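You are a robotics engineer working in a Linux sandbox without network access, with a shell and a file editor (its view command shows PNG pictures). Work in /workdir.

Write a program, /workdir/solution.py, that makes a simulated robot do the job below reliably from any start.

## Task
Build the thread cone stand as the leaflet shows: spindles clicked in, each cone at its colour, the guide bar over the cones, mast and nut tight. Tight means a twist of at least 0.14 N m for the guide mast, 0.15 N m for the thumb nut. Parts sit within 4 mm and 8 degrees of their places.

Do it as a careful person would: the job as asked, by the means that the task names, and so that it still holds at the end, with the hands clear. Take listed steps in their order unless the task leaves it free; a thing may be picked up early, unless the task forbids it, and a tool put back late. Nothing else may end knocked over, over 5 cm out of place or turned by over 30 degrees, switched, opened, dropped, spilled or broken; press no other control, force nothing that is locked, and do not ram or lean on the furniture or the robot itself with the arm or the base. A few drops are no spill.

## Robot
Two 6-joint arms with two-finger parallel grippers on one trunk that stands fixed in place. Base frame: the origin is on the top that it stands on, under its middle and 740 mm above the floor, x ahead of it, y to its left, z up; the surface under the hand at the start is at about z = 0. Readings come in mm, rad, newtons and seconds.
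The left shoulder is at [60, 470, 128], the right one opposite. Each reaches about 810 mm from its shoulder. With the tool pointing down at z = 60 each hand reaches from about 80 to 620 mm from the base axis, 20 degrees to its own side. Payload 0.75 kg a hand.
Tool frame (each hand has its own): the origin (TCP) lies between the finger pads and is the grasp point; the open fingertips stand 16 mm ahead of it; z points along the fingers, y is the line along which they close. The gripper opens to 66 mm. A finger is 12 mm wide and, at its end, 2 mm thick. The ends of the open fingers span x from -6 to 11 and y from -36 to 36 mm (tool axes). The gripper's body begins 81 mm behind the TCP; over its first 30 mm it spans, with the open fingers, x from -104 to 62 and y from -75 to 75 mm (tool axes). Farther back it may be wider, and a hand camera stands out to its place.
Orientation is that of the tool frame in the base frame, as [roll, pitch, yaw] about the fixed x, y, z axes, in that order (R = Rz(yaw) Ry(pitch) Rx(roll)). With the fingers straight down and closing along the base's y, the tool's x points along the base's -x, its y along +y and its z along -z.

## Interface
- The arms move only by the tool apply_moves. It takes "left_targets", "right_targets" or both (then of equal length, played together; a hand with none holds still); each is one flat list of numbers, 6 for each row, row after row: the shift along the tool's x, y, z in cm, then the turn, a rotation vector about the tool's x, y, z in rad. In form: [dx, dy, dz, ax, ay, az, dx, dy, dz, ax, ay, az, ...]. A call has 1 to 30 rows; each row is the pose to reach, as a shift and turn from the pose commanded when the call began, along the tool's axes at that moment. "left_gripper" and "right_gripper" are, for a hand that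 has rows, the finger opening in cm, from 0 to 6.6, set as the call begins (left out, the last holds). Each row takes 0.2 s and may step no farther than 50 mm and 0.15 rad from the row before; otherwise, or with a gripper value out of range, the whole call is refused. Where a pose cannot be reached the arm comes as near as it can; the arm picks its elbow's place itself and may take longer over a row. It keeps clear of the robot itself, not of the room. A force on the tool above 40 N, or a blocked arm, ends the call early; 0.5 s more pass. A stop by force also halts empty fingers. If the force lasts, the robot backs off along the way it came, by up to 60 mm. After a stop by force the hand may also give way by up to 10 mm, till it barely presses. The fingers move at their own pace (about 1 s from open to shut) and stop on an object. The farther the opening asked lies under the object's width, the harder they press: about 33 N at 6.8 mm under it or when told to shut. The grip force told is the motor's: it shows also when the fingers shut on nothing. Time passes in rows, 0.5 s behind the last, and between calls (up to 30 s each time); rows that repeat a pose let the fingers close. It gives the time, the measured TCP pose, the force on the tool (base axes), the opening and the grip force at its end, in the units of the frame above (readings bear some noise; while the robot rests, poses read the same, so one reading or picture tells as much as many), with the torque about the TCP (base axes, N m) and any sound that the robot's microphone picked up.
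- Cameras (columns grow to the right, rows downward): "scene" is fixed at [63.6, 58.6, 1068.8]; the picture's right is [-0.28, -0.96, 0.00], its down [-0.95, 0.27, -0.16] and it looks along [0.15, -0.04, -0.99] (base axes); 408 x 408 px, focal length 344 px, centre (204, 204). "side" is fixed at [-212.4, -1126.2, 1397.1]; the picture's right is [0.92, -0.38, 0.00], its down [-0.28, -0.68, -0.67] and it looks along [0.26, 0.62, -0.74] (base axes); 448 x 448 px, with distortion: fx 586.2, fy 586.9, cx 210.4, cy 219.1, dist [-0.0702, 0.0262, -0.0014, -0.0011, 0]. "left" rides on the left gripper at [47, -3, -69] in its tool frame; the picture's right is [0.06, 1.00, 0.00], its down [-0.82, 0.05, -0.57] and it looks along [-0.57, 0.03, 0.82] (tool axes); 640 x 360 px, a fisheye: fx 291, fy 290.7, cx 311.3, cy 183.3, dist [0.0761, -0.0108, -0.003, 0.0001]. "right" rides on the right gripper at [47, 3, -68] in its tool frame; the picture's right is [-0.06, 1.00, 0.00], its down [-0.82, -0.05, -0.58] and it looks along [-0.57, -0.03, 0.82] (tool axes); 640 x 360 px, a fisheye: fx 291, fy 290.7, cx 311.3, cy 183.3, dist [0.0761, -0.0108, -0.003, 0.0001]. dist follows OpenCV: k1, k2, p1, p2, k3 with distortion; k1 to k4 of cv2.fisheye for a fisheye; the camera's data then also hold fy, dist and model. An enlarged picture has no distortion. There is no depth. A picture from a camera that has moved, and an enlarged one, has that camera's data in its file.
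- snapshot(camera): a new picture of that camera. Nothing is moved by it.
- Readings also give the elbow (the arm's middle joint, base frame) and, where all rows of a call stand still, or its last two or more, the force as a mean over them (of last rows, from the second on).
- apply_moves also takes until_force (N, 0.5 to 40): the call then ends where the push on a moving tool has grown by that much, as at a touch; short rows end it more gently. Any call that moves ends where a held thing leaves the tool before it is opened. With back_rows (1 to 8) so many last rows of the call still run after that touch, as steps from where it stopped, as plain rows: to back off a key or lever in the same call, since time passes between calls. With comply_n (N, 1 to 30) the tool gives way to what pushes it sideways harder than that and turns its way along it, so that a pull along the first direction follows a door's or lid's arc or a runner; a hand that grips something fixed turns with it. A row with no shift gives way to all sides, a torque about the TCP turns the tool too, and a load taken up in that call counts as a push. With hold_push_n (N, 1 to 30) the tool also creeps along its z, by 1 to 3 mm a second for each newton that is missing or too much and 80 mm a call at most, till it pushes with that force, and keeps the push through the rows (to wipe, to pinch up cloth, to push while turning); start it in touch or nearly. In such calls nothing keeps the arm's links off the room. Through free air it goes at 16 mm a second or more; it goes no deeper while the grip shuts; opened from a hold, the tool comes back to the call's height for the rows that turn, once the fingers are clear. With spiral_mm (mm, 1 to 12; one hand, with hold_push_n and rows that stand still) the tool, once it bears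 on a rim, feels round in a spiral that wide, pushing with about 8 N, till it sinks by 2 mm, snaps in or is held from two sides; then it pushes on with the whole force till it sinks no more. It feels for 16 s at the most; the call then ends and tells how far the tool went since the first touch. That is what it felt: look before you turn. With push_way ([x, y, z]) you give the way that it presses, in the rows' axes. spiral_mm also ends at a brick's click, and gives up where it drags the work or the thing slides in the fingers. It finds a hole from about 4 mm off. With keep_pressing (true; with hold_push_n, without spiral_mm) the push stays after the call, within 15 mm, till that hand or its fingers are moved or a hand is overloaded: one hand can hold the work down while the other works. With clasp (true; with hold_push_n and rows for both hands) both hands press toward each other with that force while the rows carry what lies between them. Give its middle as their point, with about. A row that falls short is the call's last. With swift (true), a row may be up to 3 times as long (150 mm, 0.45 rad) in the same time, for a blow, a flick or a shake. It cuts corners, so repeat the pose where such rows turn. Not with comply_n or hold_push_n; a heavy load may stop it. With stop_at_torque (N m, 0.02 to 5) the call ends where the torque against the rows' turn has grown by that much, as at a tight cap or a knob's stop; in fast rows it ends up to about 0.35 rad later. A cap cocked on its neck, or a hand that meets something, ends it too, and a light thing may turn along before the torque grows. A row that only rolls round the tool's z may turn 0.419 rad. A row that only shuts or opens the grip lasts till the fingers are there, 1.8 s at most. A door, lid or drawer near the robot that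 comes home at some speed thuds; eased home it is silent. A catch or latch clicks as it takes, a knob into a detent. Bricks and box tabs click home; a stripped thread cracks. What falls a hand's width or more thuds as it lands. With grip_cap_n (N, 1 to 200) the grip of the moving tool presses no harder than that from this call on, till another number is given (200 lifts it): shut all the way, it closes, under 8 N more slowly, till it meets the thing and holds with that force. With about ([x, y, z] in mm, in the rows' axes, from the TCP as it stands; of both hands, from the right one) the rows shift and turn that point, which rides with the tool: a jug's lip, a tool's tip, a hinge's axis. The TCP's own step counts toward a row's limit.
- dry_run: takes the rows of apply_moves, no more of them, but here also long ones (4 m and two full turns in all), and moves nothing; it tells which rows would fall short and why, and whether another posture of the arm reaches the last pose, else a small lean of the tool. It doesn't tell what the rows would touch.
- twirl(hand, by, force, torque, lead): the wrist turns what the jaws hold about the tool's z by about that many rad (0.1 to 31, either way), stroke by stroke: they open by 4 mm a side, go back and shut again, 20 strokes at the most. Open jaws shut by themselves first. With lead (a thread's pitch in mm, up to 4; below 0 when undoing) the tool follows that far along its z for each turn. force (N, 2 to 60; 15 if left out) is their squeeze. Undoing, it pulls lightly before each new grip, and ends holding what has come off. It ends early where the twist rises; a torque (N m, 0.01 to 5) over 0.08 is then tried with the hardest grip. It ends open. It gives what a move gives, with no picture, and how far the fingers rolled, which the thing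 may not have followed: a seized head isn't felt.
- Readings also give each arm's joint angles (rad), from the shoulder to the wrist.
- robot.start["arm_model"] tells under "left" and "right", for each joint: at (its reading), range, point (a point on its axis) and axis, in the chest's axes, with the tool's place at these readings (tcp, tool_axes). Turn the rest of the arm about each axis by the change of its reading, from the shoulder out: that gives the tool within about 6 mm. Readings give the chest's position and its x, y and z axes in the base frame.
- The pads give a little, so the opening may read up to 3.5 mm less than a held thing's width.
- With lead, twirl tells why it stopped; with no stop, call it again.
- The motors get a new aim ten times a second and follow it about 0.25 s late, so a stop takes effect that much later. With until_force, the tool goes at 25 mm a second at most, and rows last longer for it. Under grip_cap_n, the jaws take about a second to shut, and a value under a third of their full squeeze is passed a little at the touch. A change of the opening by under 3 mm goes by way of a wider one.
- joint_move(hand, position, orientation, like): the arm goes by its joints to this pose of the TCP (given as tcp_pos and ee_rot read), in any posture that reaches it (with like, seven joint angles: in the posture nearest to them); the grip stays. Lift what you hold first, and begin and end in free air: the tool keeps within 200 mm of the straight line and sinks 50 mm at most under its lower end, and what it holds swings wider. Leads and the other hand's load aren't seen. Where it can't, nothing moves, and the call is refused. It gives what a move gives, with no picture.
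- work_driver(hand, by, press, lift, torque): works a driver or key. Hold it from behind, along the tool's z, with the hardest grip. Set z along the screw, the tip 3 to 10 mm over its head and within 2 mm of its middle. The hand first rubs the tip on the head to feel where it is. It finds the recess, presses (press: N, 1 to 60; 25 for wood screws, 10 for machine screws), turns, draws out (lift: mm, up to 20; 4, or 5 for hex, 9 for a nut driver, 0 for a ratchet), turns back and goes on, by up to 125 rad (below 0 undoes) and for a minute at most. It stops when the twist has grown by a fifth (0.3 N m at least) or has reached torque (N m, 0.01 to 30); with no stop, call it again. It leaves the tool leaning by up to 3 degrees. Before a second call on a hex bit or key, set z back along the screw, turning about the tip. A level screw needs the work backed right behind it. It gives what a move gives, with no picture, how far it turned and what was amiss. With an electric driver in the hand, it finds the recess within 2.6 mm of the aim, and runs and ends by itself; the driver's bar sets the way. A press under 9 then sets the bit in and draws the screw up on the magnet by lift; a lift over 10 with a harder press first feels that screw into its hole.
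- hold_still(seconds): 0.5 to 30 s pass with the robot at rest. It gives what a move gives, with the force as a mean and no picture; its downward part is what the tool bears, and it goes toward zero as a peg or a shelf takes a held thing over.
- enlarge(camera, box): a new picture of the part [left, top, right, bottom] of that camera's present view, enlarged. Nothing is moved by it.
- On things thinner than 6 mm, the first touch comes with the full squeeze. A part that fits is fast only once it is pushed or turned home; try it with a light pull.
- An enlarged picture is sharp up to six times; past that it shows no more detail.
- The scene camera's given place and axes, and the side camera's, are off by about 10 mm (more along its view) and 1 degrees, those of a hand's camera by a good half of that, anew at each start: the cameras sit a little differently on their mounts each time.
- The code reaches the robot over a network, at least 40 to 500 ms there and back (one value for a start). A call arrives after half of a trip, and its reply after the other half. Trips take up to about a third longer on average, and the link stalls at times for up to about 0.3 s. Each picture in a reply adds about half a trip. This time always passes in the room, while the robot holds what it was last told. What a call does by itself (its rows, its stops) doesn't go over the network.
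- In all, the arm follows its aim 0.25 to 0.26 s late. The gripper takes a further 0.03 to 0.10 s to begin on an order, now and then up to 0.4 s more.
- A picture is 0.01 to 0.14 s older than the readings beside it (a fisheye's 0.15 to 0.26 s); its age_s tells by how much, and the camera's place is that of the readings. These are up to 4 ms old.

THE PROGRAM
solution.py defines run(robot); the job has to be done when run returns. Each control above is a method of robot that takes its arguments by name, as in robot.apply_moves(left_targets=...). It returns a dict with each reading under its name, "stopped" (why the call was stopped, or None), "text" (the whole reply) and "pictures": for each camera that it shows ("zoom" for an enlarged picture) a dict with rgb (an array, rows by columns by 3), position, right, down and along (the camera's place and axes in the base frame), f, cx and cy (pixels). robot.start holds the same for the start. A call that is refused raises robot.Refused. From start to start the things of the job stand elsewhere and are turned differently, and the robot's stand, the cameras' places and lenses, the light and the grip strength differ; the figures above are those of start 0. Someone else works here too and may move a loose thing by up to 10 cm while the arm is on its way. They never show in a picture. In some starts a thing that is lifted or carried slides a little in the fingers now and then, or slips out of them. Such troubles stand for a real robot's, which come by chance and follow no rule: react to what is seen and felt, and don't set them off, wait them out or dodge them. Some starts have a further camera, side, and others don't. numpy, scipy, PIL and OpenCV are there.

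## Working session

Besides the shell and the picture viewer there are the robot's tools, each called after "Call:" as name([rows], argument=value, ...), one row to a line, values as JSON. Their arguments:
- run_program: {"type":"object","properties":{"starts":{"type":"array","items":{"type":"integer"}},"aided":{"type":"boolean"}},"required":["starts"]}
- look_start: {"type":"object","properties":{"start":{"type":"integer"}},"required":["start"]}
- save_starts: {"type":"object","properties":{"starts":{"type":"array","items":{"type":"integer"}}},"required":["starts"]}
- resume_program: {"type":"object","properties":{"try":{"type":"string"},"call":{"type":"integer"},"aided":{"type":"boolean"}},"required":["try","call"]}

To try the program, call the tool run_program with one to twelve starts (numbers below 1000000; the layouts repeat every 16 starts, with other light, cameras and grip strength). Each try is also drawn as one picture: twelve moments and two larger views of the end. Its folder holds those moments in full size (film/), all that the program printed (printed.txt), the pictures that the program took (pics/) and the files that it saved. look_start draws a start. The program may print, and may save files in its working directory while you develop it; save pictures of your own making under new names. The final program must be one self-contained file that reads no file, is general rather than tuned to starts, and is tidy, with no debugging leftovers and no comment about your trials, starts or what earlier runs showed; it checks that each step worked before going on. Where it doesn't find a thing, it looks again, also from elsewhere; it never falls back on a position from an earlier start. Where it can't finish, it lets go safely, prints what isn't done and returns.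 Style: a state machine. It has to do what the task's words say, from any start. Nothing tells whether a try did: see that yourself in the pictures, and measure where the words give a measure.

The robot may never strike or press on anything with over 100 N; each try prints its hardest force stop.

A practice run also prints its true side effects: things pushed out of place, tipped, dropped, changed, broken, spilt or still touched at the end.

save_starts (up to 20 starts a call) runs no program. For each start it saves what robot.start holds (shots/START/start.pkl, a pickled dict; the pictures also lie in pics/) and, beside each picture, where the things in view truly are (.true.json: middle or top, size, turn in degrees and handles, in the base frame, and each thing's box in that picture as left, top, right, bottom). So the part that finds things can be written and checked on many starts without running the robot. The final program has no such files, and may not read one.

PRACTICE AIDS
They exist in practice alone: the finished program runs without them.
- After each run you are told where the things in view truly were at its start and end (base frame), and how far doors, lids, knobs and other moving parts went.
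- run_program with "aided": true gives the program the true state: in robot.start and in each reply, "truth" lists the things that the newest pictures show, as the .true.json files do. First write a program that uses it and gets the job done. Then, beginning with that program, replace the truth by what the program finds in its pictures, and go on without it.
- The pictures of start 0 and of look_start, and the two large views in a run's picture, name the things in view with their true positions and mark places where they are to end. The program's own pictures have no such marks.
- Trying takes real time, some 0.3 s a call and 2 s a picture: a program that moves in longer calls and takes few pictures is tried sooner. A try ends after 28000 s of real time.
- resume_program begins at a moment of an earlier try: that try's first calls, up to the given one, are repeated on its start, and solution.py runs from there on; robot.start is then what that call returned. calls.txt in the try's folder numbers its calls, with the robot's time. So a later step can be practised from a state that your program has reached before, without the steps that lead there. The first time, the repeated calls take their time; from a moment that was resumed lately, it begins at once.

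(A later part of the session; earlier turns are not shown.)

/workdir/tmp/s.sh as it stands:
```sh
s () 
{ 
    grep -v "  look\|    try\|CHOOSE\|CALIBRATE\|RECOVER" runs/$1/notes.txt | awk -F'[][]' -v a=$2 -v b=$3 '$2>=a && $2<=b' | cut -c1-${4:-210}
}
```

Call:
run_program(starts=[74,75,76,77,78,79,80,81,82,83])

```text
start 74: the program ran to its end; ended at 1304 s after 709 calls; force stops 0; side effects: none; picture: runs/032_start74/film.png
truly, at the start (base frame, mm): cone adapter middle [360.0, 287.0, 26.0], turned 116.0 degrees; cone adapter middle [316.0, 116.0, 26.0], turned 86.0 degrees; cone adapter middle [161.0, 198.0, 26.0], turned -61.0 degrees; cone adapter middle [161.0, 295.0, 26.0], turned -136.0 degrees; overlocker cone middle [200.0, -441.0, 50.0], turned -104.0 degrees; overlocker cone middle [286.0, -469.0, 50.0], turned -56.0 degrees; overlocker cone middle [178.0, -310.0, 50.0], turned 171.0 degrees; overlocker cone middle [315.0, -296.0, 50.0], turned 149.0 degrees; thread guide bar middle [405.0, -100.0, 24.0], turned -90.0 degrees; steel spindle middle [210.0, 262.0, 53.0], turned -90.0 degrees; steel spindle middle [210.0, 217.0, 53.0], turned -90.0 degrees; steel spindle middle [210.0, 172.0, 53.0], turned -90.0 degrees; steel spindle middle [210.0, 127.0, 53.0], turned -90.0 degrees; guide mast middle [390.0, 100.0, 93.0], turned -90.0 degrees; thumb nut middle [362.0, -233.0, 17.0], turned -70.0 degrees; cone stand base middle [270.0, -90.0, 23.0], turned -90.0 degrees
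truly, at the end (base frame, mm): cone adapter middle [271.0, 28.0, 42.0], turned -16.0 degrees; cone adapter middle [270.0, -208.0, 42.0], turned -174.0 degrees; cone adapter middle [270.0, -141.0, 42.0], turned 30.0 degrees; cone adapter middle [270.0, -40.0, 42.0], turned 3.0 degrees; overlocker cone middle [271.0, 29.0, 74.0], turned 165.0 degrees; overlocker cone middle [271.0, -41.0, 74.0], turned -107.0 degrees; overlocker cone middle [271.0, -142.0, 74.0], turned -180.0 degrees; overlocker cone middle [270.0, -207.0, 74.0], turned 80.0 degrees; thread guide bar middle [271.0, -90.0, 180.0], turned 89.0 degrees; steel spindle middle [270.0, 28.0, 53.0], turned -101.0 degrees; steel spindle middle [270.0, -40.0, 53.0], turned 161.0 degrees; steel spindle middle [270.0, -140.0, 53.0], turned 11.0 degrees; steel spindle middle [270.0, -208.0, 53.0], turned -9.0 degrees; guide mast middle [270.0, -90.0, 109.0], turned -117.0 degrees; thumb nut middle [270.0, -90.0, 192.0], turned 133.0 degrees; red top middle [426.0, 418.0, 32.0], its own corners (two of the hem, then the upper outer ends) [[430.0, 339.0, 1.0], [422.0, 411.0, 1.0], [524.0, 467.0, 1.0], [349.0, 363.0, 1.0]], the middle of its top edge [448.0, 502.0, 5.0], 21% lying open
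let go of the mast at [388.2  93.7  40.9]
place: the left arm was stopped: stopped in row 3 (left hand): the held thing left the tool; the commanded pose is now the measured one
let go of the black cone at [ 294.3 -270.3  134.6]
place: let go on purpose
The stand is built.
calls 709 real 1470 done 15 troubles 2

start 75: the program ran to its end; ended at 1457 s after 825 calls; force stops 0; side effects: none; picture: runs/032_start75/film.png
truly, at the start (base frame, mm): cone adapter middle [99.0, 319.0, 17.0], turned 137.0 degrees; cone adapter middle [162.0, -21.0, 26.0], turned -19.0 degrees; cone adapter middle [410.0, 151.0, 26.0], turned 117.0 degrees; cone adapter middle [162.0, 97.0, 26.0], turned -62.0 degrees; overlocker cone middle [215.0, -450.0, 50.0], turned -74.0 degrees; overlocker cone middle [309.0, -400.0, 50.0], turned 169.0 degrees; overlocker cone middle [173.0, -293.0, 50.0], turned 25.0 degrees; overlocker cone middle [317.0, -285.0, 50.0], turned -83.0 degrees; thread guide bar middle [405.0, -100.0, 24.0], turned -90.0 degrees; steel spindle middle [210.0, 262.0, 53.0], turned -90.0 degrees; steel spindle middle [210.0, 217.0, 53.0], turned -90.0 degrees; steel spindle middle [210.0, 172.0, 53.0], turned -90.0 degrees; steel spindle middle [210.0, 127.0, 53.0], turned -90.0 degrees; guide mast middle [390.0, 100.0, 93.0], turned -90.0 degrees; thumb nut middle [356.0, -173.0, 17.0], turned -21.0 degrees; cone stand base middle [270.0, -90.0, 23.0], turned -90.0 degrees
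truly, at the end (base frame, mm): cone adapter middle [270.0, -40.0, 42.0], turned -43.0 degrees; cone adapter middle [269.0, -209.0, 42.0], turned -42.0 degrees; cone adapter middle [270.0, 28.0, 42.0], turned 98.0 degrees; cone adapter middle [270.0, -140.0, 42.0], turned 19.0 degrees; overlocker cone middle [270.0, 29.0, 74.0], turned 164.0 degrees; overlocker cone middle [269.0, -40.0, 74.0], turned 100.0 degrees; overlocker cone middle [271.0, -141.0, 74.0], turned 35.0 degrees; overlocker cone middle [269.0, -210.0, 74.0], turned -50.0 degrees; thread guide bar middle [269.0, -91.0, 180.0], turned 89.0 degrees; steel spindle middle [270.0, 28.0, 53.0], turned -100.0 degrees; steel spindle middle [270.0, -40.0, 53.0], turned 171.0 degrees; steel spindle middle [270.0, -208.0, 53.0], turned 9.0 degrees; steel spindle middle [270.0, -140.0, 53.0], turned -21.0 degrees; guide mast middle [270.0, -90.0, 109.0], turned -119.0 degrees; thumb nut middle [270.0, -90.0, 192.0], turned -169.0 degrees; red top middle [426.0, 418.0, 32.0], its own corners (two of the hem, then the upper outer ends) [[430.0, 339.0, 1.0], [422.0, 411.0, 1.0], [524.0, 467.0, 1.0], [349.0, 363.0, 1.0]], the middle of its top edge [448.0, 502.0, 5.0], 21% lying open
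pick: the fingers do not get to their place
let go of the adapter at [ 245.5 -233.6  181. ]
place: let go on purpose
let go of the cream cone at [ 281.1 -359.5  175.3]
place: let go on purpose
pick: the black cone is not where it was
pick: the right arm would meet the robot's body
The stand is built.
calls 825 real 1570 done 15 troubles 5

start 76: the program ran to its end; ended at 1452 s after 803 calls; force stops 0; side effects: none; picture: runs/032_start76/film.png
truly, at the start (base frame, mm): cone adapter middle [170.0, 271.0, 26.0], turned -95.0 degrees; cone adapter middle [171.0, -71.0, 26.0], turned 94.0 degrees; cone adapter middle [239.0, 306.0, 26.0], turned -3.0 degrees; cone adapter middle [45.0, 314.0, 17.0], turned -6.0 degrees; overlocker cone middle [202.0, -550.0, 20.0], turned 5.0 degrees; overlocker cone middle [315.0, -472.0, 50.0], turned -132.0 degrees; overlocker cone middle [173.0, -337.0, 50.0], turned -170.0 degrees; overlocker cone middle [334.0, -334.0, 50.0], turned -32.0 degrees; thread guide bar middle [405.0, -100.0, 24.0], turned -90.0 degrees; steel spindle middle [210.0, 262.0, 53.0], turned -90.0 degrees; steel spindle middle [210.0, 217.0, 53.0], turned -90.0 degrees; steel spindle middle [210.0, 172.0, 53.0], turned -90.0 degrees; steel spindle middle [210.0, 127.0, 53.0], turned -90.0 degrees; guide mast middle [390.0, 100.0, 93.0], turned -90.0 degrees; thumb nut middle [431.0, -262.0, 17.0], turned 159.0 degrees; red top middle [426.0, 418.0, 32.0], its own corners (two of the hem, then the upper outer ends) [[430.0, 339.0, 1.0], [422.0, 411.0, 1.0], [524.0, 467.0, 1.0], [349.0, 363.0, 1.0]], the middle of its top edge [448.0, 502.0, 5.0], 21% lying open
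truly, at the end (base frame, mm): cone adapter middle [269.0, -141.0, 42.0], turned 174.0 degrees; cone adapter middle [269.0, -209.0, 42.0], turned 76.0 degrees; cone adapter middle [270.0, 27.0, 42.0], turned 86.0 degrees; cone adapter middle [271.0, -40.0, 42.0], turned 163.0 degrees; overlocker cone middle [270.0, 26.0, 74.0], turned 24.0 degrees; overlocker cone middle [272.0, -41.0, 74.0], turned -172.0 degrees; overlocker cone middle [268.0, -141.0, 74.0], turned -130.0 degrees; overlocker cone middle [269.0, -210.0, 74.0], turned -3.0 degrees; thread guide bar middle [271.0, -90.0, 180.0], turned -90.0 degrees; steel spindle middle [270.0, 28.0, 53.0], turned -100.0 degrees; steel spindle middle [270.0, -40.0, 53.0], turned 141.0 degrees; steel spindle middle [270.0, -140.0, 53.0], turned 11.0 degrees; steel spindle middle [270.0, -208.0, 53.0], turned 14.0 degrees; guide mast middle [270.0, -90.0, 109.0], turned -110.0 degrees; thumb nut middle [270.0, -90.0, 192.0], turned -149.0 degrees; red top middle [426.0, 418.0, 32.0], its own corners (two of the hem, then the upper outer ends) [[430.0, 339.0, 1.0], [422.0, 411.0, 1.0], [524.0, 467.0, 1.0], [349.0, 363.0, 1.0]], the middle of its top edge [448.0, 502.0, 5.0], 21% lying open
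let go of the adapter at [157.1 -98.6  95.8]
place: let go on purpose
let go of the nut at [ 429.7 -250.7   72.1]
place: let go on purpose
The stand is built.
calls 803 real 1564 done 15 troubles 2

start 77: the program ran to its end; ended at 3039 s after 2030 calls; force stops 0; side effects: none; picture: runs/032_start77/film.png
truly, at the start (base frame, mm): cone adapter middle [389.0, 262.0, 26.0], turned -157.0 degrees; cone adapter middle [447.0, 171.0, 26.0], turned 54.0 degrees; cone adapter middle [159.0, 14.0, 26.0], turned 159.0 degrees; cone adapter middle [259.0, 356.0, 17.0], turned 23.0 degrees; overlocker cone middle [195.0, -457.0, 50.0], turned -135.0 degrees; overlocker cone middle [327.0, -402.0, 50.0], turned 116.0 degrees; overlocker cone middle [191.0, -338.0, 50.0], turned 150.0 degrees; overlocker cone middle [313.0, -290.0, 50.0], turned 155.0 degrees; thread guide bar middle [405.0, -100.0, 24.0], turned -90.0 degrees; steel spindle middle [210.0, 262.0, 53.0], turned -90.0 degrees; steel spindle middle [210.0, 217.0, 53.0], turned -90.0 degrees; steel spindle middle [210.0, 172.0, 53.0], turned -90.0 degrees; steel spindle middle [210.0, 127.0, 53.0], turned -90.0 degrees; guide mast middle [390.0, 100.0, 93.0], turned -90.0 degrees; thumb nut middle [445.0, -245.0, 17.0], turned 177.0 degrees; red top middle [426.0, 418.0, 32.0], its own corners (two of the hem, then the upper outer ends) [[430.0, 339.0, 1.0], [422.0, 411.0, 1.0], [524.0, 467.0, 1.0], [349.0, 363.0, 1.0]], the middle of its top edge [448.0, 502.0, 5.0], 21% lying open
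truly, at the end (base frame, mm): cone adapter middle [270.0, -138.0, 42.0], turned -52.0 degrees; cone adapter middle [271.0, 30.0, 42.0], turned 25.0 degrees; cone adapter middle [270.0, -207.0, 42.0], turned 127.0 degrees; cone adapter middle [270.0, -39.0, 42.0], turned -179.0 degrees; overlocker cone middle [272.0, 30.0, 74.0], turned 95.0 degrees; overlocker cone middle [269.0, -40.0, 74.0], turned 56.0 degrees; overlocker cone middle [269.0, -138.0, 74.0], turned -179.0 degrees; overlocker cone middle [271.0, -208.0, 74.0], turned 175.0 degrees; thread guide bar middle [271.0, -88.0, 180.0], turned -90.0 degrees; steel spindle middle [270.0, 30.0, 53.0], turned -111.0 degrees; steel spindle middle [270.0, -38.0, 53.0], turned 141.0 degrees; steel spindle middle [270.0, -138.0, 53.0], turned -33.0 degrees; steel spindle middle [270.0, -206.0, 53.0], turned 11.0 degrees; guide mast middle [270.0, -88.0, 109.0], turned -111.0 degrees; thumb nut middle [272.0, -72.0, 192.0], turned 23.0 degrees; red top middle [426.0, 418.0, 32.0], its own corners (two of the hem, then the upper outer ends) [[430.0, 339.0, 1.0], [422.0, 411.0, 1.0], [524.0, 467.0, 1.0], [349.0, 363.0, 1.0]], the middle of its top edge [448.0, 502.0, 5.0], 21% lying open
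pick: the adapter is not where it was
let go of the nut at [ 248.6 -101.2  247.7]
place: let go on purpose
place: the nut does not go onto its seat
place: the nut does not go onto its seat
place: the nut does not go onto its seat
place: the nut does not go onto its seat
place: the nut does not go onto its seat
place: the nut does not go onto its seat
place: the nut does not go onto its seat
place: the nut does not go onto its seat
place: the nut does not go onto its seat
place: the nut does not go onto its seat
place: the nut does not go onto its seat
place: the nut does not go onto its seat
place: the nut does not go onto its seat
place: the nut does not go onto its seat
place: the nut does not go onto its seat
Not done: nut, bar in line over the cones
calls 2030 real 3600 done 14 troubles 17

start 78: the program ran to its end; ended at 689 s after 437 calls; force stops 0; side effects: none; picture: runs/032_start78/film.png
truly, at the start (base frame, mm): cone adapter middle [311.0, 191.0, 26.0], turned -7.0 degrees; cone adapter middle [459.0, 240.0, 26.0], turned 171.0 degrees; cone adapter middle [325.0, 342.0, 26.0], turned 41.0 degrees; cone adapter middle [188.0, 60.0, 21.0], turned 36.0 degrees; overlocker cone middle [147.0, -307.0, 20.0], turned 63.0 degrees; overlocker cone middle [377.0, -364.0, 50.0], turned 149.0 degrees; overlocker cone middle [279.0, -280.0, 50.0], turned -90.0 degrees; overlocker cone middle [350.0, -265.0, 50.0], turned -90.0 degrees; thread guide bar middle [455.0, -50.0, 24.0], turned -90.0 degrees; steel spindle middle [260.0, 312.0, 53.0], turned -90.0 degrees; steel spindle middle [260.0, 267.0, 53.0], turned -90.0 degrees; steel spindle middle [260.0, 222.0, 53.0], turned -90.0 degrees; steel spindle middle [260.0, 177.0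, 53.0], turned -90.0 degrees; guide mast middle [440.0, 150.0, 93.0], turned -90.0 degrees; thumb nut middle [498.0, -164.0, 17.0], turned 92.0 degrees; cone stand base middle [320.0, -40.0, 23.0], turned -90.0 degrees
truly, at the end (base frame, mm): cone adapter middle [311.0, 191.0, 26.0], turned -7.0 degrees; cone adapter middle [459.0, 240.0, 26.0], turned 171.0 degrees; cone adapter middle [325.0, 342.0, 26.0], turned 41.0 degrees; cone adapter middle [188.0, 60.0, 21.0], turned 35.0 degrees; overlocker cone middle [147.0, -307.0, 20.0], turned 63.0 degrees; overlocker cone middle [377.0, -364.0, 50.0], turned 149.0 degrees; overlocker cone middle [279.0, -280.0, 50.0], turned -90.0 degrees; overlocker cone middle [350.0, -265.0, 50.0], turned -90.0 degrees; thread guide bar middle [455.0, -50.0, 24.0], turned -90.0 degrees; steel spindle middle [320.0, 77.0, 53.0], turned -110.0 degrees; steel spindle middle [294.0, -188.0, 65.0], turned 11.0 degrees; guide mast middle [320.0, -41.0, 109.0], turned -109.0 degrees; thumb nut middle [498.0, -164.0, 17.0], turned 92.0 degrees; red top middle [476.0, 468.0, 32.0], its own corners (two of the hem, then the upper outer ends) [[480.0, 389.0, 1.0], [472.0, 461.0, 1.0], [574.0, 517.0, 1.0], [399.0, 413.0, 1.0]], the middle of its top edge [498.0, 552.0, 5.0], 21% lying open
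let go of the spindle at [ 288.6 -182.9  111.5]
place: let go on purpose
choose: no hand can bring the spindle to its seat
choose: no hand can bring the spindle to its seat
choose: no hand can bring the spindle to its seat
choose: no hand can bring the spindle to its seat
choose: no hand can bring the spindle to its seat
choose: no hand can bring the spindle to its seat
choose: no hand can bring the spindle to its seat
choose: no hand can bring the spindle to its seat
choose: no hand can bring the spindle to its seat
choose: no hand can bring the spindle to its seat
choose: no hand can bring the spindle to its seat
choose: no hand can bring the spindle to its seat
choose: no hand can bring the spindle to its seat
choose: no hand can bring the spindle to its seat
choose: no hand can bring the spindle to its seat
choose: no hand can bring the spindle to its seat
Not done: spindle at -50 mm, adapter at -118 mm, adapter at -50 mm, adapter at +50 mm, adapter at +118 mm, amber cone at +50 mm, red cone at -50 mm, cream cone at +118 mm, black cone at -118 mm, bar, nut, bar in line over the cones
calls 437 real 711 done 4 troubles 17

start 79: the program ran to its end; ended at 1498 s after 731 calls; force stops 0; side effects: none; picture: runs/032_start79/film.png
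truly, at the start (base frame, mm): cone adapter middle [192.0, 288.0, 22.0], turned 99.0 degrees; cone adapter middle [120.0, -1.0, 17.0], turned -103.0 degrees; cone adapter middle [372.0, 286.0, 26.0], turned 134.0 degrees; cone adapter middle [305.0, 176.0, 26.0], turned 122.0 degrees; overlocker cone middle [300.0, -353.0, 50.0], turned -76.0 degrees; overlocker cone middle [373.0, -415.0, 50.0], turned -75.0 degrees; overlocker cone middle [135.0, -325.0, 20.0], turned 74.0 degrees; overlocker cone middle [350.0, -265.0, 50.0], turned -90.0 degrees; thread guide bar middle [455.0, -50.0, 24.0], turned -90.0 degrees; steel spindle middle [260.0, 312.0, 53.0], turned -90.0 degrees; steel spindle middle [260.0, 267.0, 53.0], turned -90.0 degrees; steel spindle middle [260.0, 222.0, 53.0], turned -90.0 degrees; steel spindle middle [260.0, 177.0, 53.0], turned -90.0 degrees; guide mast middle [440.0, 150.0, 93.0], turned -90.0 degrees; thumb nut middle [465.0, -224.0, 17.0], turned 38.0 degrees; red top middle [476.0, 468.0, 32.0], its own corners (two of the hem, then the upper outer ends) [[480.0, 389.0, 1.0], [472.0, 461.0, 1.0], [574.0, 517.0, 1.0], [399.0, 413.0, 1.0]], the middle of its top edge [498.0, 552.0, 5.0], 21% lying open
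truly, at the end (base frame, mm): cone adapter middle [319.0, -90.0, 42.0], turned -79.0 degrees; cone adapter middle [320.0, -159.0, 42.0], turned -162.0 degrees; cone adapter middle [320.0, 10.0, 42.0], turned -104.0 degrees; cone adapter middle [320.0, 78.0, 42.0], turned -147.0 degrees; overlocker cone middle [322.0, 78.0, 74.0], turned -137.0 degrees; overlocker cone middle [320.0, 9.0, 74.0], turned 160.0 degrees; overlocker cone middle [318.0, -90.0, 74.0], turned 80.0 degrees; overlocker cone middle [320.0, -159.0, 74.0], turned -80.0 degrees; thread guide bar middle [320.0, -41.0, 180.0], turned -90.0 degrees; steel spindle middle [320.0, 9.0, 53.0], turned -13.0 degrees; steel spindle middle [320.0, 77.0, 53.0], turned -100.0 degrees; steel spindle middle [320.0, -91.0, 53.0], turned 2.0 degrees; steel spindle middle [320.0, -159.0, 53.0], turned -10.0 degrees; guide mast middle [320.0, -41.0, 109.0], turned -109.0 degrees; thumb nut middle [320.0, -41.0, 192.0], turned 90.0 degrees; red top middle [476.0, 468.0, 32.0], its own corners (two of the hem, then the upper outer ends) [[480.0, 389.0, 1.0], [472.0, 461.0, 1.0], [574.0, 517.0, 1.0], [399.0, 413.0, 1.0]], the middle of its top edge [498.0, 552.0, 5.0], 21% lying open
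let go of the mast at [414.4 116.1  61.7]
place: let go on purpose
The stand is built.
calls 731 real 1591 done 15 troubles 1

start 80: the program ran to its end; ended at 1062 s after 626 calls; force stops 0; side effects: none; picture: runs/032_start80/film.png
truly, at the start (base frame, mm): cone adapter middle [305.0, 151.0, 26.0], turned 113.0 degrees; cone adapter middle [479.0, 200.0, 26.0], turned 55.0 degrees; cone adapter middle [194.0, 151.0, 23.0], turned -73.0 degrees; cone adapter middle [480.0, 276.0, 26.0], turned -177.0 degrees; overlocker cone middle [204.0, -475.0, 41.0], turned -105.0 degrees; overlocker cone middle [368.0, -411.0, 50.0], turned -38.0 degrees; overlocker cone middle [229.0, -263.0, 50.0], turned 46.0 degrees; overlocker cone middle [342.0, -282.0, 50.0], turned -151.0 degrees; thread guide bar middle [455.0, -50.0, 24.0], turned -90.0 degrees; steel spindle middle [260.0, 312.0, 53.0], turned -90.0 degrees; steel spindle middle [260.0, 267.0, 53.0], turned -90.0 degrees; steel spindle middle [260.0, 222.0, 53.0], turned -90.0 degrees; steel spindle middle [260.0, 177.0, 53.0], turned -90.0 degrees; guide mast middle [440.0, 150.0, 93.0], turned -90.0 degrees; thumb nut middle [454.0, -215.0, 17.0], turned 178.0 degrees; cone stand base middle [320.0, -40.0, 23.0], turned -90.0 degrees
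truly, at the end (base frame, mm): cone adapter middle [321.0, -158.0, 42.0], turned -118.0 degrees; cone adapter middle [321.0, -91.0, 42.0], turned 14.0 degrees; cone adapter middle [321.0, 10.0, 42.0], turned 17.0 degrees; cone adapter middle [321.0, 78.0, 42.0], turned 153.0 degrees; overlocker cone middle [321.0, 78.0, 74.0], turned 164.0 degrees; overlocker cone middle [322.0, 10.0, 74.0], turned -169.0 degrees; overlocker cone middle [320.0, -91.0, 74.0], turned 77.0 degrees; overlocker cone middle [321.0, -157.0, 74.0], turned -123.0 degrees; thread guide bar middle [245.0, -44.0, 14.0], turned -91.0 degrees; steel spindle middle [321.0, 78.0, 53.0], turned -100.0 degrees; steel spindle middle [320.0, -90.0, 53.0], turned 80.0 degrees; steel spindle middle [320.0, 10.0, 53.0], turned 128.0 degrees; steel spindle middle [320.0, -158.0, 53.0], turned 34.0 degrees; guide mast middle [320.0, -40.0, 109.0], turned -111.0 degrees; thumb nut middle [454.0, -215.0, 17.0], turned 178.0 degrees; red top middle [476.0, 468.0, 32.0], its own corners (two of the hem, then the upper outer ends) [[480.0, 389.0, 1.0], [472.0, 461.0, 1.0], [574.0, 517.0, 1.0], [399.0, 413.0, 1.0]], the middle of its top edge [498.0, 552.0, 5.0], 21% lying open
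pick: the red cone does not show in the fingers
let go of the bar at [297.9 -60.  239.9]
place: let go on purpose
choose: no hand can bring the bar to its seat
choose: no hand can bring the bar to its seat
choose: no hand can bring the bar to its seat
choose: no hand can bring the bar to its seat
choose: no hand can bring the bar to its seat
choose: no hand can bring the bar to its seat
choose: no hand can bring the bar to its seat
choose: no hand can bring the bar to its seat
choose: no hand can bring the bar to its seat
choose: no hand can bring the bar to its seat
choose: no hand can bring the bar to its seat
choose: no hand can bring the bar to its seat
choose: no hand can bring the bar to its seat
choose: no hand can bring the bar to its seat
choose: no hand can bring the bar to its seat
Not done: bar, nut, bar in line over the cones
calls 626 real 1142 done 13 troubles 17

start 81: the program ran to its end; ended at 1947 s after 965 calls; force stops 0; side effects: none; picture: runs/032_start81/film.png
truly, at the start (base frame, mm): cone adapter middle [329.0, 151.0, 26.0], turned -122.0 degrees; cone adapter middle [94.0, 267.0, 17.0], turned -29.0 degrees; cone adapter middle [142.0, 177.0, 22.0], turned 160.0 degrees; cone adapter middle [145.0, 99.0, 23.0], turned 43.0 degrees; overlocker cone middle [189.0, -406.0, 50.0], turned -180.0 degrees; overlocker cone middle [318.0, -405.0, 50.0], turned -89.0 degrees; overlocker cone middle [87.0, -243.0, 20.0], turned -90.0 degrees; overlocker cone middle [300.0, -265.0, 50.0], turned -90.0 degrees; thread guide bar middle [405.0, -50.0, 24.0], turned -90.0 degrees; steel spindle middle [210.0, 312.0, 53.0], turned -90.0 degrees; steel spindle middle [210.0, 267.0, 53.0], turned -90.0 degrees; steel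 spindle middle [210.0, 222.0, 53.0], turned -90.0 degrees; steel spindle middle [210.0, 177.0, 53.0], turned -90.0 degrees; guide mast middle [390.0, 150.0, 93.0], turned -90.0 degrees; thumb nut middle [396.0, -215.0, 17.0], turned 175.0 degrees; cone stand base middle [270.0, -40.0, 23.0], turned -90.0 degrees
truly, at the end (base frame, mm): cone adapter middle [270.0, 78.0, 42.0], turned -134.0 degrees; cone adapter middle [270.0, 9.0, 42.0], turned 157.0 degrees; cone adapter middle [269.0, -158.0, 42.0], turned -148.0 degrees; cone adapter middle [269.0, -90.0, 42.0], turned -123.0 degrees; overlocker cone middle [271.0, 78.0, 74.0], turned 79.0 degrees; overlocker cone middle [270.0, 8.0, 74.0], turned -169.0 degrees; overlocker cone middle [269.0, -91.0, 74.0], turned -136.0 degrees; overlocker cone middle [270.0, -159.0, 74.0], turned -82.0 degrees; thread guide bar middle [270.0, -41.0, 180.0], turned -91.0 degrees; steel spindle middle [270.0, 10.0, 53.0], turned -109.0 degrees; steel spindle middle [270.0, -90.0, 53.0], turned -130.0 degrees; steel spindle middle [270.0, 78.0, 53.0], turned 160.0 degrees; steel spindle middle [270.0, -158.0, 53.0], turned -20.0 degrees; guide mast middle [270.0, -40.0, 109.0], turned -116.0 degrees; thumb nut middle [270.0, -40.0, 192.0], turned 9.0 degrees; red top middle [426.0, 468.0, 32.0], its own corners (two of the hem, then the upper outer ends) [[430.0, 389.0, 1.0], [422.0, 461.0, 1.0], [524.0, 517.0, 1.0], [349.0, 413.0, 1.0]], the middle of its top edge [448.0, 552.0, 5.0], 21% lying open
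let go of the mast at [381.9 140.7  61.2]
place: let go on purpose
carry_on: the mast does not show in the fingers
carry_on: the mast does not show in the fingers
carry_on: the mast does not show in the fingers
carry_on: the mast does not show in the fingers
put_away: the mast does not show in the fingers
let go of the adapter at [147.6 105.6  85.2]
place: let go on purpose
survey: the right arm would meet the robot's body
survey: the right arm would meet the robot's body
survey: the right arm would meet the robot's body
survey: the right arm would meet the robot's body
pick: something is in the way of the fingers
pick: the fingers did not close on the adapter
The stand is built.
calls 965 real 2086 done 15 troubles 13

start 82: the program ran to its end; ended at 1083 s after 716 calls; force stops 0; side effects: none; picture: runs/032_start82/film.png
truly, at the start (base frame, mm): cone adapter middle [468.0, 258.0, 22.0], turned -104.0 degrees; cone adapter middle [80.0, -35.0, 17.0], turned 159.0 degrees; cone adapter middle [335.0, 208.0, 26.0], turned 63.0 degrees; cone adapter middle [405.0, 300.0, 26.0], turned -5.0 degrees; overlocker cone middle [192.0, -336.0, 50.0], turned 144.0 degrees; overlocker cone middle [334.0, -486.0, 20.0], turned -9.0 degrees; overlocker cone middle [181.0, -247.0, 50.0], turned 28.0 degrees; overlocker cone middle [289.0, -288.0, 50.0], turned 17.0 degrees; thread guide bar middle [405.0, -50.0, 24.0], turned -90.0 degrees; steel spindle middle [210.0, 312.0, 53.0], turned -90.0 degrees; steel spindle middle [210.0, 267.0, 53.0], turned -90.0 degrees; steel spindle middle [210.0, 222.0, 53.0], turned -90.0 degrees; steel spindle middle [210.0, 177.0, 53.0], turned -90.0 degrees; guide mast middle [390.0, 150.0, 93.0], turned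 -90.0 degrees; thumb nut middle [423.0, -228.0, 17.0], turned -112.0 degrees; red top middle [426.0, 468.0, 32.0], its own corners (two of the hem, then the upper outer ends) [[430.0, 389.0, 1.0], [422.0, 461.0, 1.0], [524.0, 517.0, 1.0], [349.0, 413.0, 1.0]], the middle of its top edge [448.0, 552.0, 5.0], 21% lying open
truly, at the end (base frame, mm): cone adapter middle [269.0, -158.0, 42.0], turned -134.0 degrees; cone adapter middle [144.0, -127.0, 18.0], turned 70.0 degrees; cone adapter middle [270.0, 10.0, 42.0], turned -158.0 degrees; cone adapter middle [269.0, 78.0, 42.0], turned -57.0 degrees; overlocker cone middle [192.0, -336.0, 50.0], turned 144.0 degrees; overlocker cone middle [334.0, -486.0, 20.0], turned -9.0 degrees; overlocker cone middle [181.0, -247.0, 50.0], turned 28.0 degrees; overlocker cone middle [289.0, -288.0, 50.0], turned 16.0 degrees; thread guide bar middle [405.0, -50.0, 24.0], turned -90.0 degrees; steel spindle middle [270.0, -90.0, 53.0], turned 57.0 degrees; steel spindle middle [270.0, 78.0, 53.0], turned 152.0 degrees; steel spindle middle [270.0, 10.0, 53.0], turned 172.0 degrees; steel spindle middle [270.0, -158.0, 53.0], turned 9.0 degrees; guide mast middle [270.0, -40.0, 109.0], turned -104.0 degrees; thumb nut middle [423.0, -228.0, 17.0], turned -112.0 degrees; red top middle [426.0, 468.0, 32.0], its own corners (two of the hem, then the upper outer ends) [[430.0, 389.0, 1.0], [422.0, 461.0, 1.0], [524.0, 517.0, 1.0], [349.0, 413.0, 1.0]], the middle of its top edge [448.0, 552.0, 5.0], 21% lying open
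let go of the spindle at [220.9 317.5 106.5]
place: let go on purpose
let go of the adapter at [133.9 -48.  145.8]
place: let go on purpose
pick: something is in the way of the fingers
pick: the fingers did not close on the adapter
pick: the adapter is not where it was
choose: no hand can bring the adapter to its seat
choose: no hand can bring the adapter to its seat
choose: no hand can bring the adapter to its seat
choose: no hand can bring the adapter to its seat
choose: no hand can bring the adapter to its seat
choose: no hand can bring the adapter to its seat
choose: no hand can bring the adapter to its seat
choose: no hand can bring the adapter to its seat
choose: no hand can bring the adapter to its seat
choose: no hand can bring the adapter to its seat
choose: no hand can bring the adapter to its seat
choose: no hand can bring the adapter to its seat
choose: no hand can bring the adapter to its seat
Not done: adapter at -50 mm, amber cone at +50 mm, red cone at -50 mm, cream cone at +118 mm, black cone at -118 mm, bar, nut, bar in line over the cones
calls 716 real 1215 done 8 troubles 18

start 83: the program ran to its end; ended at 1142 s after 695 calls; force stops 0; side effects: none; picture: runs/032_start83/film.png
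truly, at the start (base frame, mm): cone adapter middle [464.0, 296.0, 26.0], turned 12.0 degrees; cone adapter middle [324.0, 184.0, 26.0], turned -84.0 degrees; cone adapter middle [192.0, 313.0, 22.0], turned 56.0 degrees; cone adapter middle [150.0, -15.0, 17.0], turned 174.0 degrees; overlocker cone middle [131.0, -314.0, 41.0], turned 27.0 degrees; overlocker cone middle [343.0, -380.0, 50.0], turned -14.0 degrees; overlocker cone middle [240.0, -243.0, 50.0], turned -50.0 degrees; overlocker cone middle [376.0, -269.0, 50.0], turned 69.0 degrees; thread guide bar middle [455.0, -50.0, 24.0], turned -90.0 degrees; steel spindle middle [260.0, 312.0, 53.0], turned -90.0 degrees; steel spindle middle [260.0, 267.0, 53.0], turned -90.0 degrees; steel spindle middle [260.0, 222.0, 53.0], turned -90.0 degrees; steel spindle middle [260.0, 177.0, 53.0], turned -90.0 degrees; guide mast middle [440.0, 150.0, 93.0], turned -90.0 degrees; thumb nut middle [400.0, -135.0, 17.0], turned -7.0 degrees; cone stand base middle [320.0, -40.0, 23.0], turned -90.0 degrees
truly, at the end (base frame, mm): cone adapter middle [321.0, -90.0, 42.0], turned -36.0 degrees; cone adapter middle [320.0, 78.0, 42.0], turned -94.0 degrees; cone adapter middle [320.0, 10.0, 42.0], turned 144.0 degrees; cone adapter middle [321.0, -158.0, 42.0], turned 153.0 degrees; overlocker cone middle [320.0, 79.0, 74.0], turned -63.0 degrees; overlocker cone middle [320.0, 9.0, 74.0], turned -145.0 degrees; overlocker cone middle [56.0, -346.0, 20.0], turned 112.0 degrees; overlocker cone middle [322.0, -158.0, 74.0], turned 90.0 degrees; thread guide bar middle [455.0, -50.0, 24.0], turned -90.0 degrees; steel spindle middle [320.0, 10.0, 53.0], turned -31.0 degrees; steel spindle middle [320.0, 78.0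, 53.0], turned -111.0 degrees; steel spindle middle [320.0, -90.0, 53.0], turned -9.0 degrees; steel spindle middle [320.0, -158.0, 53.0], turned -12.0 degrees; guide mast middle [320.0, -40.0, 109.0], turned -115.0 degrees; thumb nut middle [400.0, -135.0, 17.0], turned -7.0 degrees; red top middle [476.0, 468.0, 32.0], its own corners (two of the hem, then the upper outer ends) [[480.0, 389.0, 1.0], [472.0, 461.0, 1.0], [574.0, 517.0, 1.0], [399.0, 413.0, 1.0]], the middle of its top edge [498.0, 552.0, 5.0], 21% lying open
let go of the mast at [432.  157.5  57. ]
place: let go on purpose
let go of the red cone at [ 307.3 -105.1  117.7]
place: let go on purpose
choose: no hand can bring the red cone to its seat
choose: no hand can bring the red cone to its seat
choose: no hand can bring the red cone to its seat
choose: no hand can bring the red cone to its seat
choose: no hand can bring the red cone to its seat
choose: no hand can bring the red cone to its seat
choose: no hand can bring the red cone to its seat
choose: no hand can bring the red cone to its seat
choose: no hand can bring the red cone to its seat
choose: no hand can bring the red cone to its seat
choose: no hand can bring the red cone to its seat
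choose: no hand can bring the red cone to its seat
choose: no hand can bring the red cone to its seat
choose: no hand can bring the red cone to its seat
choose: no hand can bring the red cone to its seat
choose: no hand can bring the red cone to its seat
Not done: red cone at -50 mm, bar, nut, bar in line over the cones
calls 695 real 1229 done 12 troubles 18
```

```bash
cd /workdir; . tmp/s.sh; grep -n "TROUBLE\|DROPPED" runs/032_start75/notes.txt runs/032_start80/notes.txt | grep -v "no hand" | cut -c1-150; s 032_start80 440 475 200 | head -30; cat dev/vw.py | head -40
```

```text
runs/032_start75/notes.txt:82:[165] TROUBLE the fingers do not get to their place
runs/032_start75/notes.txt:183:[312] DROPPED adapter [ 245.5 -233.6  181. ]
runs/032_start75/notes.txt:186:[314] TROUBLE let go on purpose
runs/032_start75/notes.txt:312:[515] DROPPED cream cone [ 281.1 -359.5  175.3]
runs/032_start75/notes.txt:315:[517] TROUBLE let go on purpose
runs/032_start75/notes.txt:333:[537] TROUBLE the black cone is not where it was
runs/032_start75/notes.txt:367:[584] TROUBLE the right arm would meet the robot's body
runs/032_start80/notes.txt:226:[400] TROUBLE the red cone does not show in the fingers
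runs/032_start80/notes.txt:297:[512] DROPPED bar [297.9 -60.  239.9]
runs/032_start80/notes.txt:299:[514] TROUBLE let go on purpose
[441]   fit CONE 0.69 moved [ 0.9  2.  -0.5] [ 0.  -0.1  0. ] at [   1.  -116.4   32.5] [-0.1 -0. ] sd [0.06, 0.08, 0.15]
[441] PICK t=852 real 882 right amber cone -> amber cone at +50 mm h=56 lean=45
[444]   fit CONE 0.79 moved [ 0.1 -0.9 -0.8] [ 0.3 -0.1 -0. ] at [  48.3 -370.5    9.3] [ 0.3 -0.3] sd [0.06, 0.08, 0.07]
[448]   settle  gl51.3,-375.1,70.3 st51.4,-373.9,69.7 st50.8,-373.6,69.5 
[449]   shut 38.4 33.6
[451]   fit CONE 0.69 moved [-0.4 -0.1 -0.3] [-0.7 -0.3  0. ] at [  49.6 -370.4   40.5] [-0.2  0.4] sd [0.06, 0.07, 0.04]
[451] PLACE t=871 real 899 
[456]   fit CONE 0.72 moved [-0.  -0.1 -0.2] [-0.1  0.   0. ] at [ -3.6  48.9 114.3] [0.6 0.4] sd [0.07, 0.06, 0.04]
[461]   feed True gl-0.6,48.5,97.5 st0.0,49.1,97.1 st0.1,49.5,97.2 si0.3,50.4,89.8(F-2) 
[466]   lower  si0.3,50.4,89.8(F-2) gl0.1,50.8,70.9 gl0.1,50.9,52.0 gl0.1,51.3,34.9 si0.9,51.1,32.9(F3) si1.3,51.2,32.8(F6) 
[466] LET_GO t=899 real 930 
[469] INSPECT t=903 real 934 
[471]   fit CONE 0.59 moved [-0.1 -1.1 -0.3] [ 0.6  0.  -0. ] at [ 1.6 50.3 32.6] [0.2 0. ] sd [0.08, 0.05, 0.08]
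[471] PICK t=903 real 938 right cream cone -> cream cone at +118 mm h=56 lean=30
from core import *
# vw.py run n1 n2 ... (call numbers or ranges a-b or state regex) : pictures with fits drawn
import re,os
def views(run):
    d=glob.glob(f'/workdir/runs/{run}*')[0]; out=[]
    for e in pickle.load(open(d+'/views.pkl','rb')):
        v=View.__new__(View); v.__dict__.update(e); v.cache={}; v.covers=[(globals()[s],T) for s,T in e['covers']]; out.append(v)
    files=sorted([f for f in glob.glob(d+'/pics/*.png') if not os.path.basename(f).startswith('000')],key=lambda f:int(os.path.basename(f).split('_')[0]))[-len(out):]
    for v,f in zip(out,files): v.path=f
    return out
def rgb(v):
    v.rgb=cv2.imread(v.path)[:,:,::-1].astype(np.float32); return v
if __name__=='__main__':
    V=views(sys.argv[1]); ims=[]; size=int(os.environ.get('S',420)); n=int(os.environ.get('N',4))
    for a in sys.argv[2:]:
        m=re.fullmatch(r'(\d+)(?:-(\d+))?(z?)',a)
        for v in V:
            if (int(m[1])<=v.n<=int(m[2] or m[1]) and (not m[3] or 'zoom' in v.file)) if m else re.search(a,v.state+' '+v.file+' '+' '.join(f[0] for f in v.fits)):
                rgb(v); im=overlay(v,globals()[v.fits[-1][0]],v.fits[-1][3]) if v.fits else cv2.convertScaleAbs(bgr(v),alpha=1.2)
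                im=cv2.resize(im,(size,size*im.shape[0]//im.shape[1]),interpolation=cv2.INTER_AREA); cv2.putText(im,f"{v.n} {v.state} "+' '.join('%.2f'%f[4] for f in v.fits),(5,18),0,.55,(0,255,255),2); ims.append(im)
    montage(ims[:24],n)
```

```bash
cd /workdir && . tmp/s.sh; s 032_start80 390 410 200; echo; s 032_start75 155 168 220; echo; s 032_start75 575 590 200; echo; s 032_start81 70 140 200 | head -50; cd dev; N=4 S=320 python vw.py 032_start80 396-404z; cp ../tmp/a.png ../tmp/b.png
```

```text
[395]   fit CONE 0.76 moved [0.5 0.7 0.5] [ 0.3 -0.4  0. ] at [ -90.5 -221.6    9.1] [-0.1 -0. ] sd [0.07, 0.07, 0.15]
[397]   settle  gl-91.0,-221.4,71.2 
[398]   shut 38.1 33.2
[400]   fit CONE 0.21 moved [ 3.7  2.9 -2. ] [ 1.8 -2.5 -0. ] at [ -88.4 -219.3   35.9] [-2.  -1.7] sd [0.25, 0.18, 0.17]
[400]   fit CONE 0.34 moved [  5.1   3.1 -18.6] [ 4.4 -7.  -0.1] at [ -87.  -219.1   19.3] [-6.4 -4.3] sd [0.14, 0.14, 0.2]
[400] TROUBLE the red cone does not show in the fingers
[400] CARRY_ON t=791 real 804 
[402]   fit CONE 0.27 moved [ 6.7  4.9 -4.9] [ 0.8 -1.4 -0. ] at [ -85.5 -217.5   33.3] [-1.  -0.7] sd [0.15, 0.18, 0.17]
[402]   fit CONE 0.75 moved [  1.1  -1.4 -19.6] [-1.6 -1.2  0. ] at [ -91.  -223.9   18.5] [-0.9  1.7] sd [0.07, 0.07, 0.15]
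[402] PLACE t=791 real 808 
[405]   fit CONE 0.69 moved [ 0.2  0.1 -0.1] [ 0.  -0.2 -0. ] at [ -1.1 -50.1 115. ] [-0.   0.3] sd [0.07, 0.08, 0.15]
[408]   feed True gl-0.3,-50.6,98.9 si0.1,-50.5,90.1(F2) 

[159]   fit SPINDLE 0.77 moved [1.1 4.2 0.9] [1.5 0.1 0. ] at [-59.6 220.4  14.1] [-0.1 -0.4] sd [0.43, 1.88, 0.64]
[165]   settle  gl-60.1,219.4,75.4 st-60.0,219.9,74.1 st-59.9,218.1,70.6 gl-60.5,217.6,75.6 st-59.4,221.9,83.2 
[165] TROUBLE the fingers do not get to their place
[168] SURVEY t=360 real 364 

[575]   lower  si-0.1,-119.5,87.2(F-0) gl-0.8,-120.0,70.6 gl-0.5,-119.6,52.5 gl-0.4,-119.3,34.6 si-0.4,-119.3,33.6(F7) 
[575] LET_GO t=1001 real 1041 
[577] INSPECT t=1005 real 1046 
[579]   fit CONE 0.75 moved [ 0.3  0.3 -1. ] [ 1.4 -1.2 -0. ] at [  -0.1 -119.2   32.6] [-0.  -0.1] sd [0.07, 0.07, 0.16]
[579] PICK t=1005 real 1050 right cream cone -> cream cone at +118 mm h=40 lean=-45
[583]   fit CONE 0.80 moved [ 0.9 -1.8 -3.3] [ 0.  -0.7 -0.3] at [  -4.6 -268.1   33.7] [-57.   -0.1] sd [0.14, 0.07, 0.09]
[584]   DRY right hand would fall short: row 2, 3, 4, 5 (row 2: the arm would meet the robot's body; short by 5.0 mm and 0.0 rad; another posture of the arm reach
[584] TROUBLE the right arm would meet the robot's body
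[586] SURVEY t=1017 real 1058 

[77] SURVEY t=179 real 245 
[87]   stock 3s lost | mast:[365.3 311.4 10.3],0
[87] PICK t=183 real 257 left mast -> mast h=140 lean=15
[90]   fit MAST 0.66 moved [ 0.8  0.7 -1. ] [-0.1 -0.3  0. ] at [ 97.9 355.7   9.3] [-0.2  0.1] sd [0.08, 0.05, 0.16]
[93]   settle  gl97.3,355.1,155.6 st97.5,355.9,155.4 
[94]   shut 23.2 28.9
[96]   fit MAST 0.68 moved [ 0.1 -1.4 -0.2] [-0.6  0.  -0. ] at [ 96.5 355.8  37.4] [0.1 0.6] sd [0.09, 0.06, 0.09]
[96] PLACE t=207 real 271 
[99]   fit MAST 0.65 moved [-0.1  0.1  0.1] [-0.  0.  0.] at [ 0.   2.9 55.1] [ 0.3 -0.7] sd [0.06, 0.08, 0.1]
[107]   feed True gl0.9,2.1,40.7 st1.7,-0.6,42.8 st1.2,-1.7,44.0 st0.3,0.2,41.8 st-0.2,1.0,42.3 st0.5,-0.7,44.2 si0.4,2.5,30.5(F-3) 
[108]   lower  si0.4,2.5,30.5(F-3) si0.4,2.6,30.5(F3) 
[108] LET_GO t=225 real 285 
[110] INSPECT t=229 real 287 
[112]   fit MAST 0.71 moved [ 0.5 -2.5 -0.4] [-1.4 -0.1  0. ] at [ 0.5  0.3 30.1] [-0.   0.1] sd [0.06, 0.07, 0.17]
[112] FASTEN t=229 real 290 
[121]   settle  gl-0.4,1.2,179.9 st-0.3,0.9,178.7 st-0.1,0.8,178.5 
[123]   shut 23.2 29.1
[124]   stroke 0.0 st-0.1,0.8,178.5 tw 0.06
[126] INSPECT t=272 real 318 
[128]   fit MAST 0.71 moved [ 0.3 -0.5 -0.4] [-0.3  0.1  0. ] at [ 0.2 -0.8 28.7] [0.1 0.3] sd [0.06, 0.09, 0.23]
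[128] FASTEN t=272 real 320 
[135]   settle  gl-0.8,1.3,180.9 si-0.8,0.7,176.0(F-2) 
[137]   shut 23.2 29.2
[138]   stroke 0.0 si-0.8,0.7,176.0(F-2) tw 0.02
[140] INSPECT t=309 real 344 
```

View /workdir/tmp/b.png

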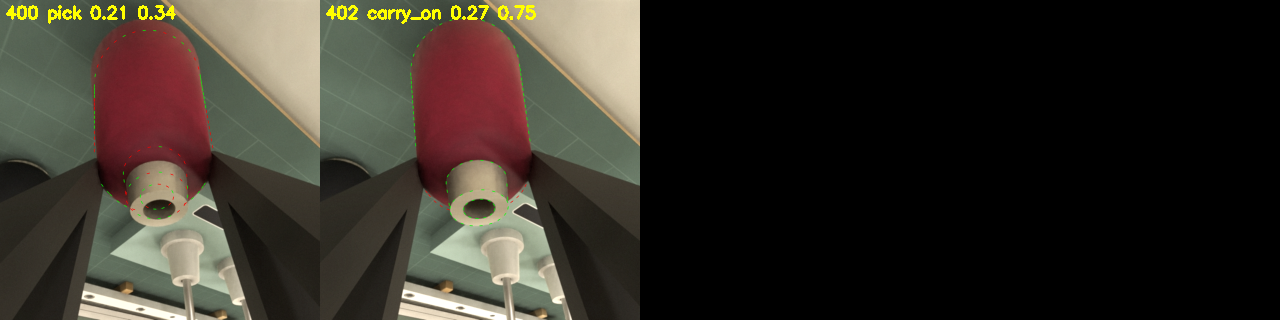

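```bash
cd /workdir && . tmp/s.sh; s 032_start81 50 77 170 | head -32; echo; grep -n "DROPPED adapter" -A22 runs/032_start81/notes.txt | cut -c1-250 | grep -v "look\|  try"; echo; grep "DROPPED nut" -A22 runs/032_start77/notes.txt | cut -c1-200 | grep -v " look"
```

```text
[51]   settle  gl119.2,191.9,155.2 
[52]   shut 22.9 28.7
[54]   fit MAST 0.62 moved [ 2.  -1.8 -0.5] [-0.6 -0.5 -0. ] at [121.2 191.3  33.1] [-0.1  0.4] sd [0.17, 0.14, 0.07]
[54] PLACE t=147 real 181 
[55] DROPPED mast [381.9 140.7  61.2]
[57]   shut 5.0 28.7
[57] TROUBLE let go on purpose
[57] CARRY_ON t=154 real 191 
[59]   fit MAST 0.35 moved [ 0.4 -0.5 -2.4] [-1.1 -1.  -0. ] at [116.7 183.4  59.6] [-0.5  1. ] sd [0.29, 0.25, 0.1]
[59]   fit MAST 0.38 moved [  7.9  -7.2 -13. ] [-2.9 -3.4  0. ] at [124.3 176.9  49. ] [-2.9  2.7] sd [0.22, 0.17, 0.16]
[59] TROUBLE the mast does not show in the fingers
[59] CARRY_ON t=154 real 198 
[61]   fit MAST 0.37 moved [ 0.  -0.2 -2.5] [-0.8 -0.8 -0. ] at [116.7 183.3  59.6] [-0.4  0.7] sd [0.25, 0.22, 0.1]
[61]   fit MAST 0.36 moved [  6.6  -5.9 -13.4] [-2.3 -2.7  0. ] at [123.4 177.7  48.7] [-2.3  2.2] sd [0.26, 0.21, 0.17]
[61] TROUBLE the mast does not show in the fingers
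[61] CARRY_ON t=154 real 207 
[63]   fit MAST 0.37 moved [ 0.2 -0.2 -2.4] [-0.9 -0.9 -0. ] at [117.1 183.1  59.8] [-0.5  0.9] sd [0.25, 0.21, 0.1]
[63]   fit MAST 0.35 moved [  9.   -8.2 -12.9] [-3.3 -3.8  0. ] at [126.  175.2  49.4] [-3.4  3.2] sd [0.2, 0.19, 0.17]
[63] TROUBLE the mast does not show in the fingers
[63] CARRY_ON t=154 real 215 
[65]   fit MAST 0.37 moved [  4.5  -3.9 -10. ] [-2.4 -2.8  0. ] at [121.3 179.2  52.3] [-2.4  2.3] sd [0.22, 0.2, 0.21]
[65]   fit MAST 0.40 moved [  5.2  -3.1 -14.2] [-1.  -1.8  0. ] at [122.  180.   48.1] [-1.4  1. ] sd [0.3, 0.29, 0.16]
[65] TROUBLE the mast does not show in the fingers
[65] PUT_AWAY t=154 real 224 
[69]   fit MAST 0.23 moved [-0.9  1.1 -0.2] [0.3 0.4 0. ] at [ 95.1 360.2  40.7] [ 0.6 -0.2] sd [0.27, 0.16, 0.16]
[69]   fit MAST 0.29 moved [-1.4  2.7 -5.2] [ 0.3 -2.4  0. ] at [ 94.5 361.9  35.7] [-2.2 -0.3] sd [0.27, 0.14, 0.18]
[69] TROUBLE the mast does not show in the fingers
[69] PUT_AWAY t=164 real 231 
[77] SURVEY t=179 real 245 

222:[340] DROPPED adapter [147.6 105.6  85.2]
223-[342]   shut 0.0 22.5
224-[342] TROUBLE let go on purpose
225-[342] RECOVER t=695 real 671 
226-[345] SURVEY t=699 real 691 
227-[347]   DRY right hand would fall short: row 30 (row 30: joint 6 at its end (1 is at the shoulder); short by 16.0 mm and 3.526 rad; another posture of the arm rea
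228-[347] TROUBLE the right arm would meet the robot's body
229-[347] RECOVER t=700 real 693 
230-[350] SURVEY t=706 real 695 
231-[351]   DRY right hand would fall short: row 28 (row 28: joint 6 at its end (1 is at the shoulder); short by 15.0 mm and 3.526 rad; another posture of the arm rea
232-[351] TROUBLE the right arm would meet the robot's body
233-[351] RECOVER t=706 real 696 
234-[352] SURVEY t=708 real 697 
235-[353]   DRY right hand would fall short: row 28 (row 28: joint 6 at its end (1 is at the shoulder); short by 15.0 mm and 3.526 rad; another posture of the arm rea
236-[353] TROUBLE the right arm would meet the robot's body
237-[353] RECOVER t=708 real 698 
238-[354] SURVEY t=710 real 699 
239-[355]   DRY right hand would fall short: row 28 (row 28: joint 6 at its end (1 is at the shoulder); short by 16.0 mm and 3.543 rad; another posture of the arm rea
240-[355] TROUBLE the right arm would meet the robot's body
241-[355] RECOVER t=710 real 700 
242-[355] SURVEY t=710 real 700 

[594] DROPPED nut [ 248.6 -101.2  247.7]
[595]   reply apply_moves thud 
[596]   shut 0.0 24.9
[596] TROUBLE let go on purpose
[596] RECOVER t=1169 real 1193 
[597] SURVEY t=1171 real 1195 
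[612]     try rack 0.60 [198.7 192.6   9.5] 1
[612]     try nut 0.63 [  41.8 -100.    -0.6] 1
[612]   stock 1s lost | nut:[ 41.8 -100.  -0.6],1
[612] CALIBRATE t=1183 real 1214 
[612] CHOOSE t=1183 real 1214 
[612] PICK t=1183 real 1214 right nut -> nut h=12 lean=0
[618]   fit NUT 0.60 moved [0.3 1.2 3.6] [2.1 1.2 0. ] at [-216.6   -6.4    3.1] [ 0.3 -1.1] sd [0.11, 0.09, 0.25]
[624]   settle  gl-216.5,-5.6,20.5 st-216.4,-6.3,19.8 
[625]   shut 26.6 33.2
[628]   fit NUT 0.58 moved [ 0.4  0.2 -0.9] [1.7 2.  0. ] at [-215.4   -4.8   34.6] [ 2.1 -3.2] sd [0.13, 0.12, 0.23]
[628] PLACE t=1214 real 1231 
[633]   fit NUT 0.58 moved [-0.  -0.1 -0.1] [-0.7 -0.  -0. ] at [  0.9   6.3 215.9] [-0.1  0.6] sd [0.09, 0.16, 0.21]
[634]   fit MAST 0.88 moved [0. 0. 0.] [-0.1 -0.  -0. ] at [ 0. -0. 25.] [-0.   0.1] sd [0.0, 0.0, 0.0]
[640]   feed False gl0.0,-1.1,198.1 st0.4,-0.5,197.2 st-0.4,-0.2,196.5 si-0.5,0.2,193.4(F4) si-0.4,0.5,193.2(F8) 
```

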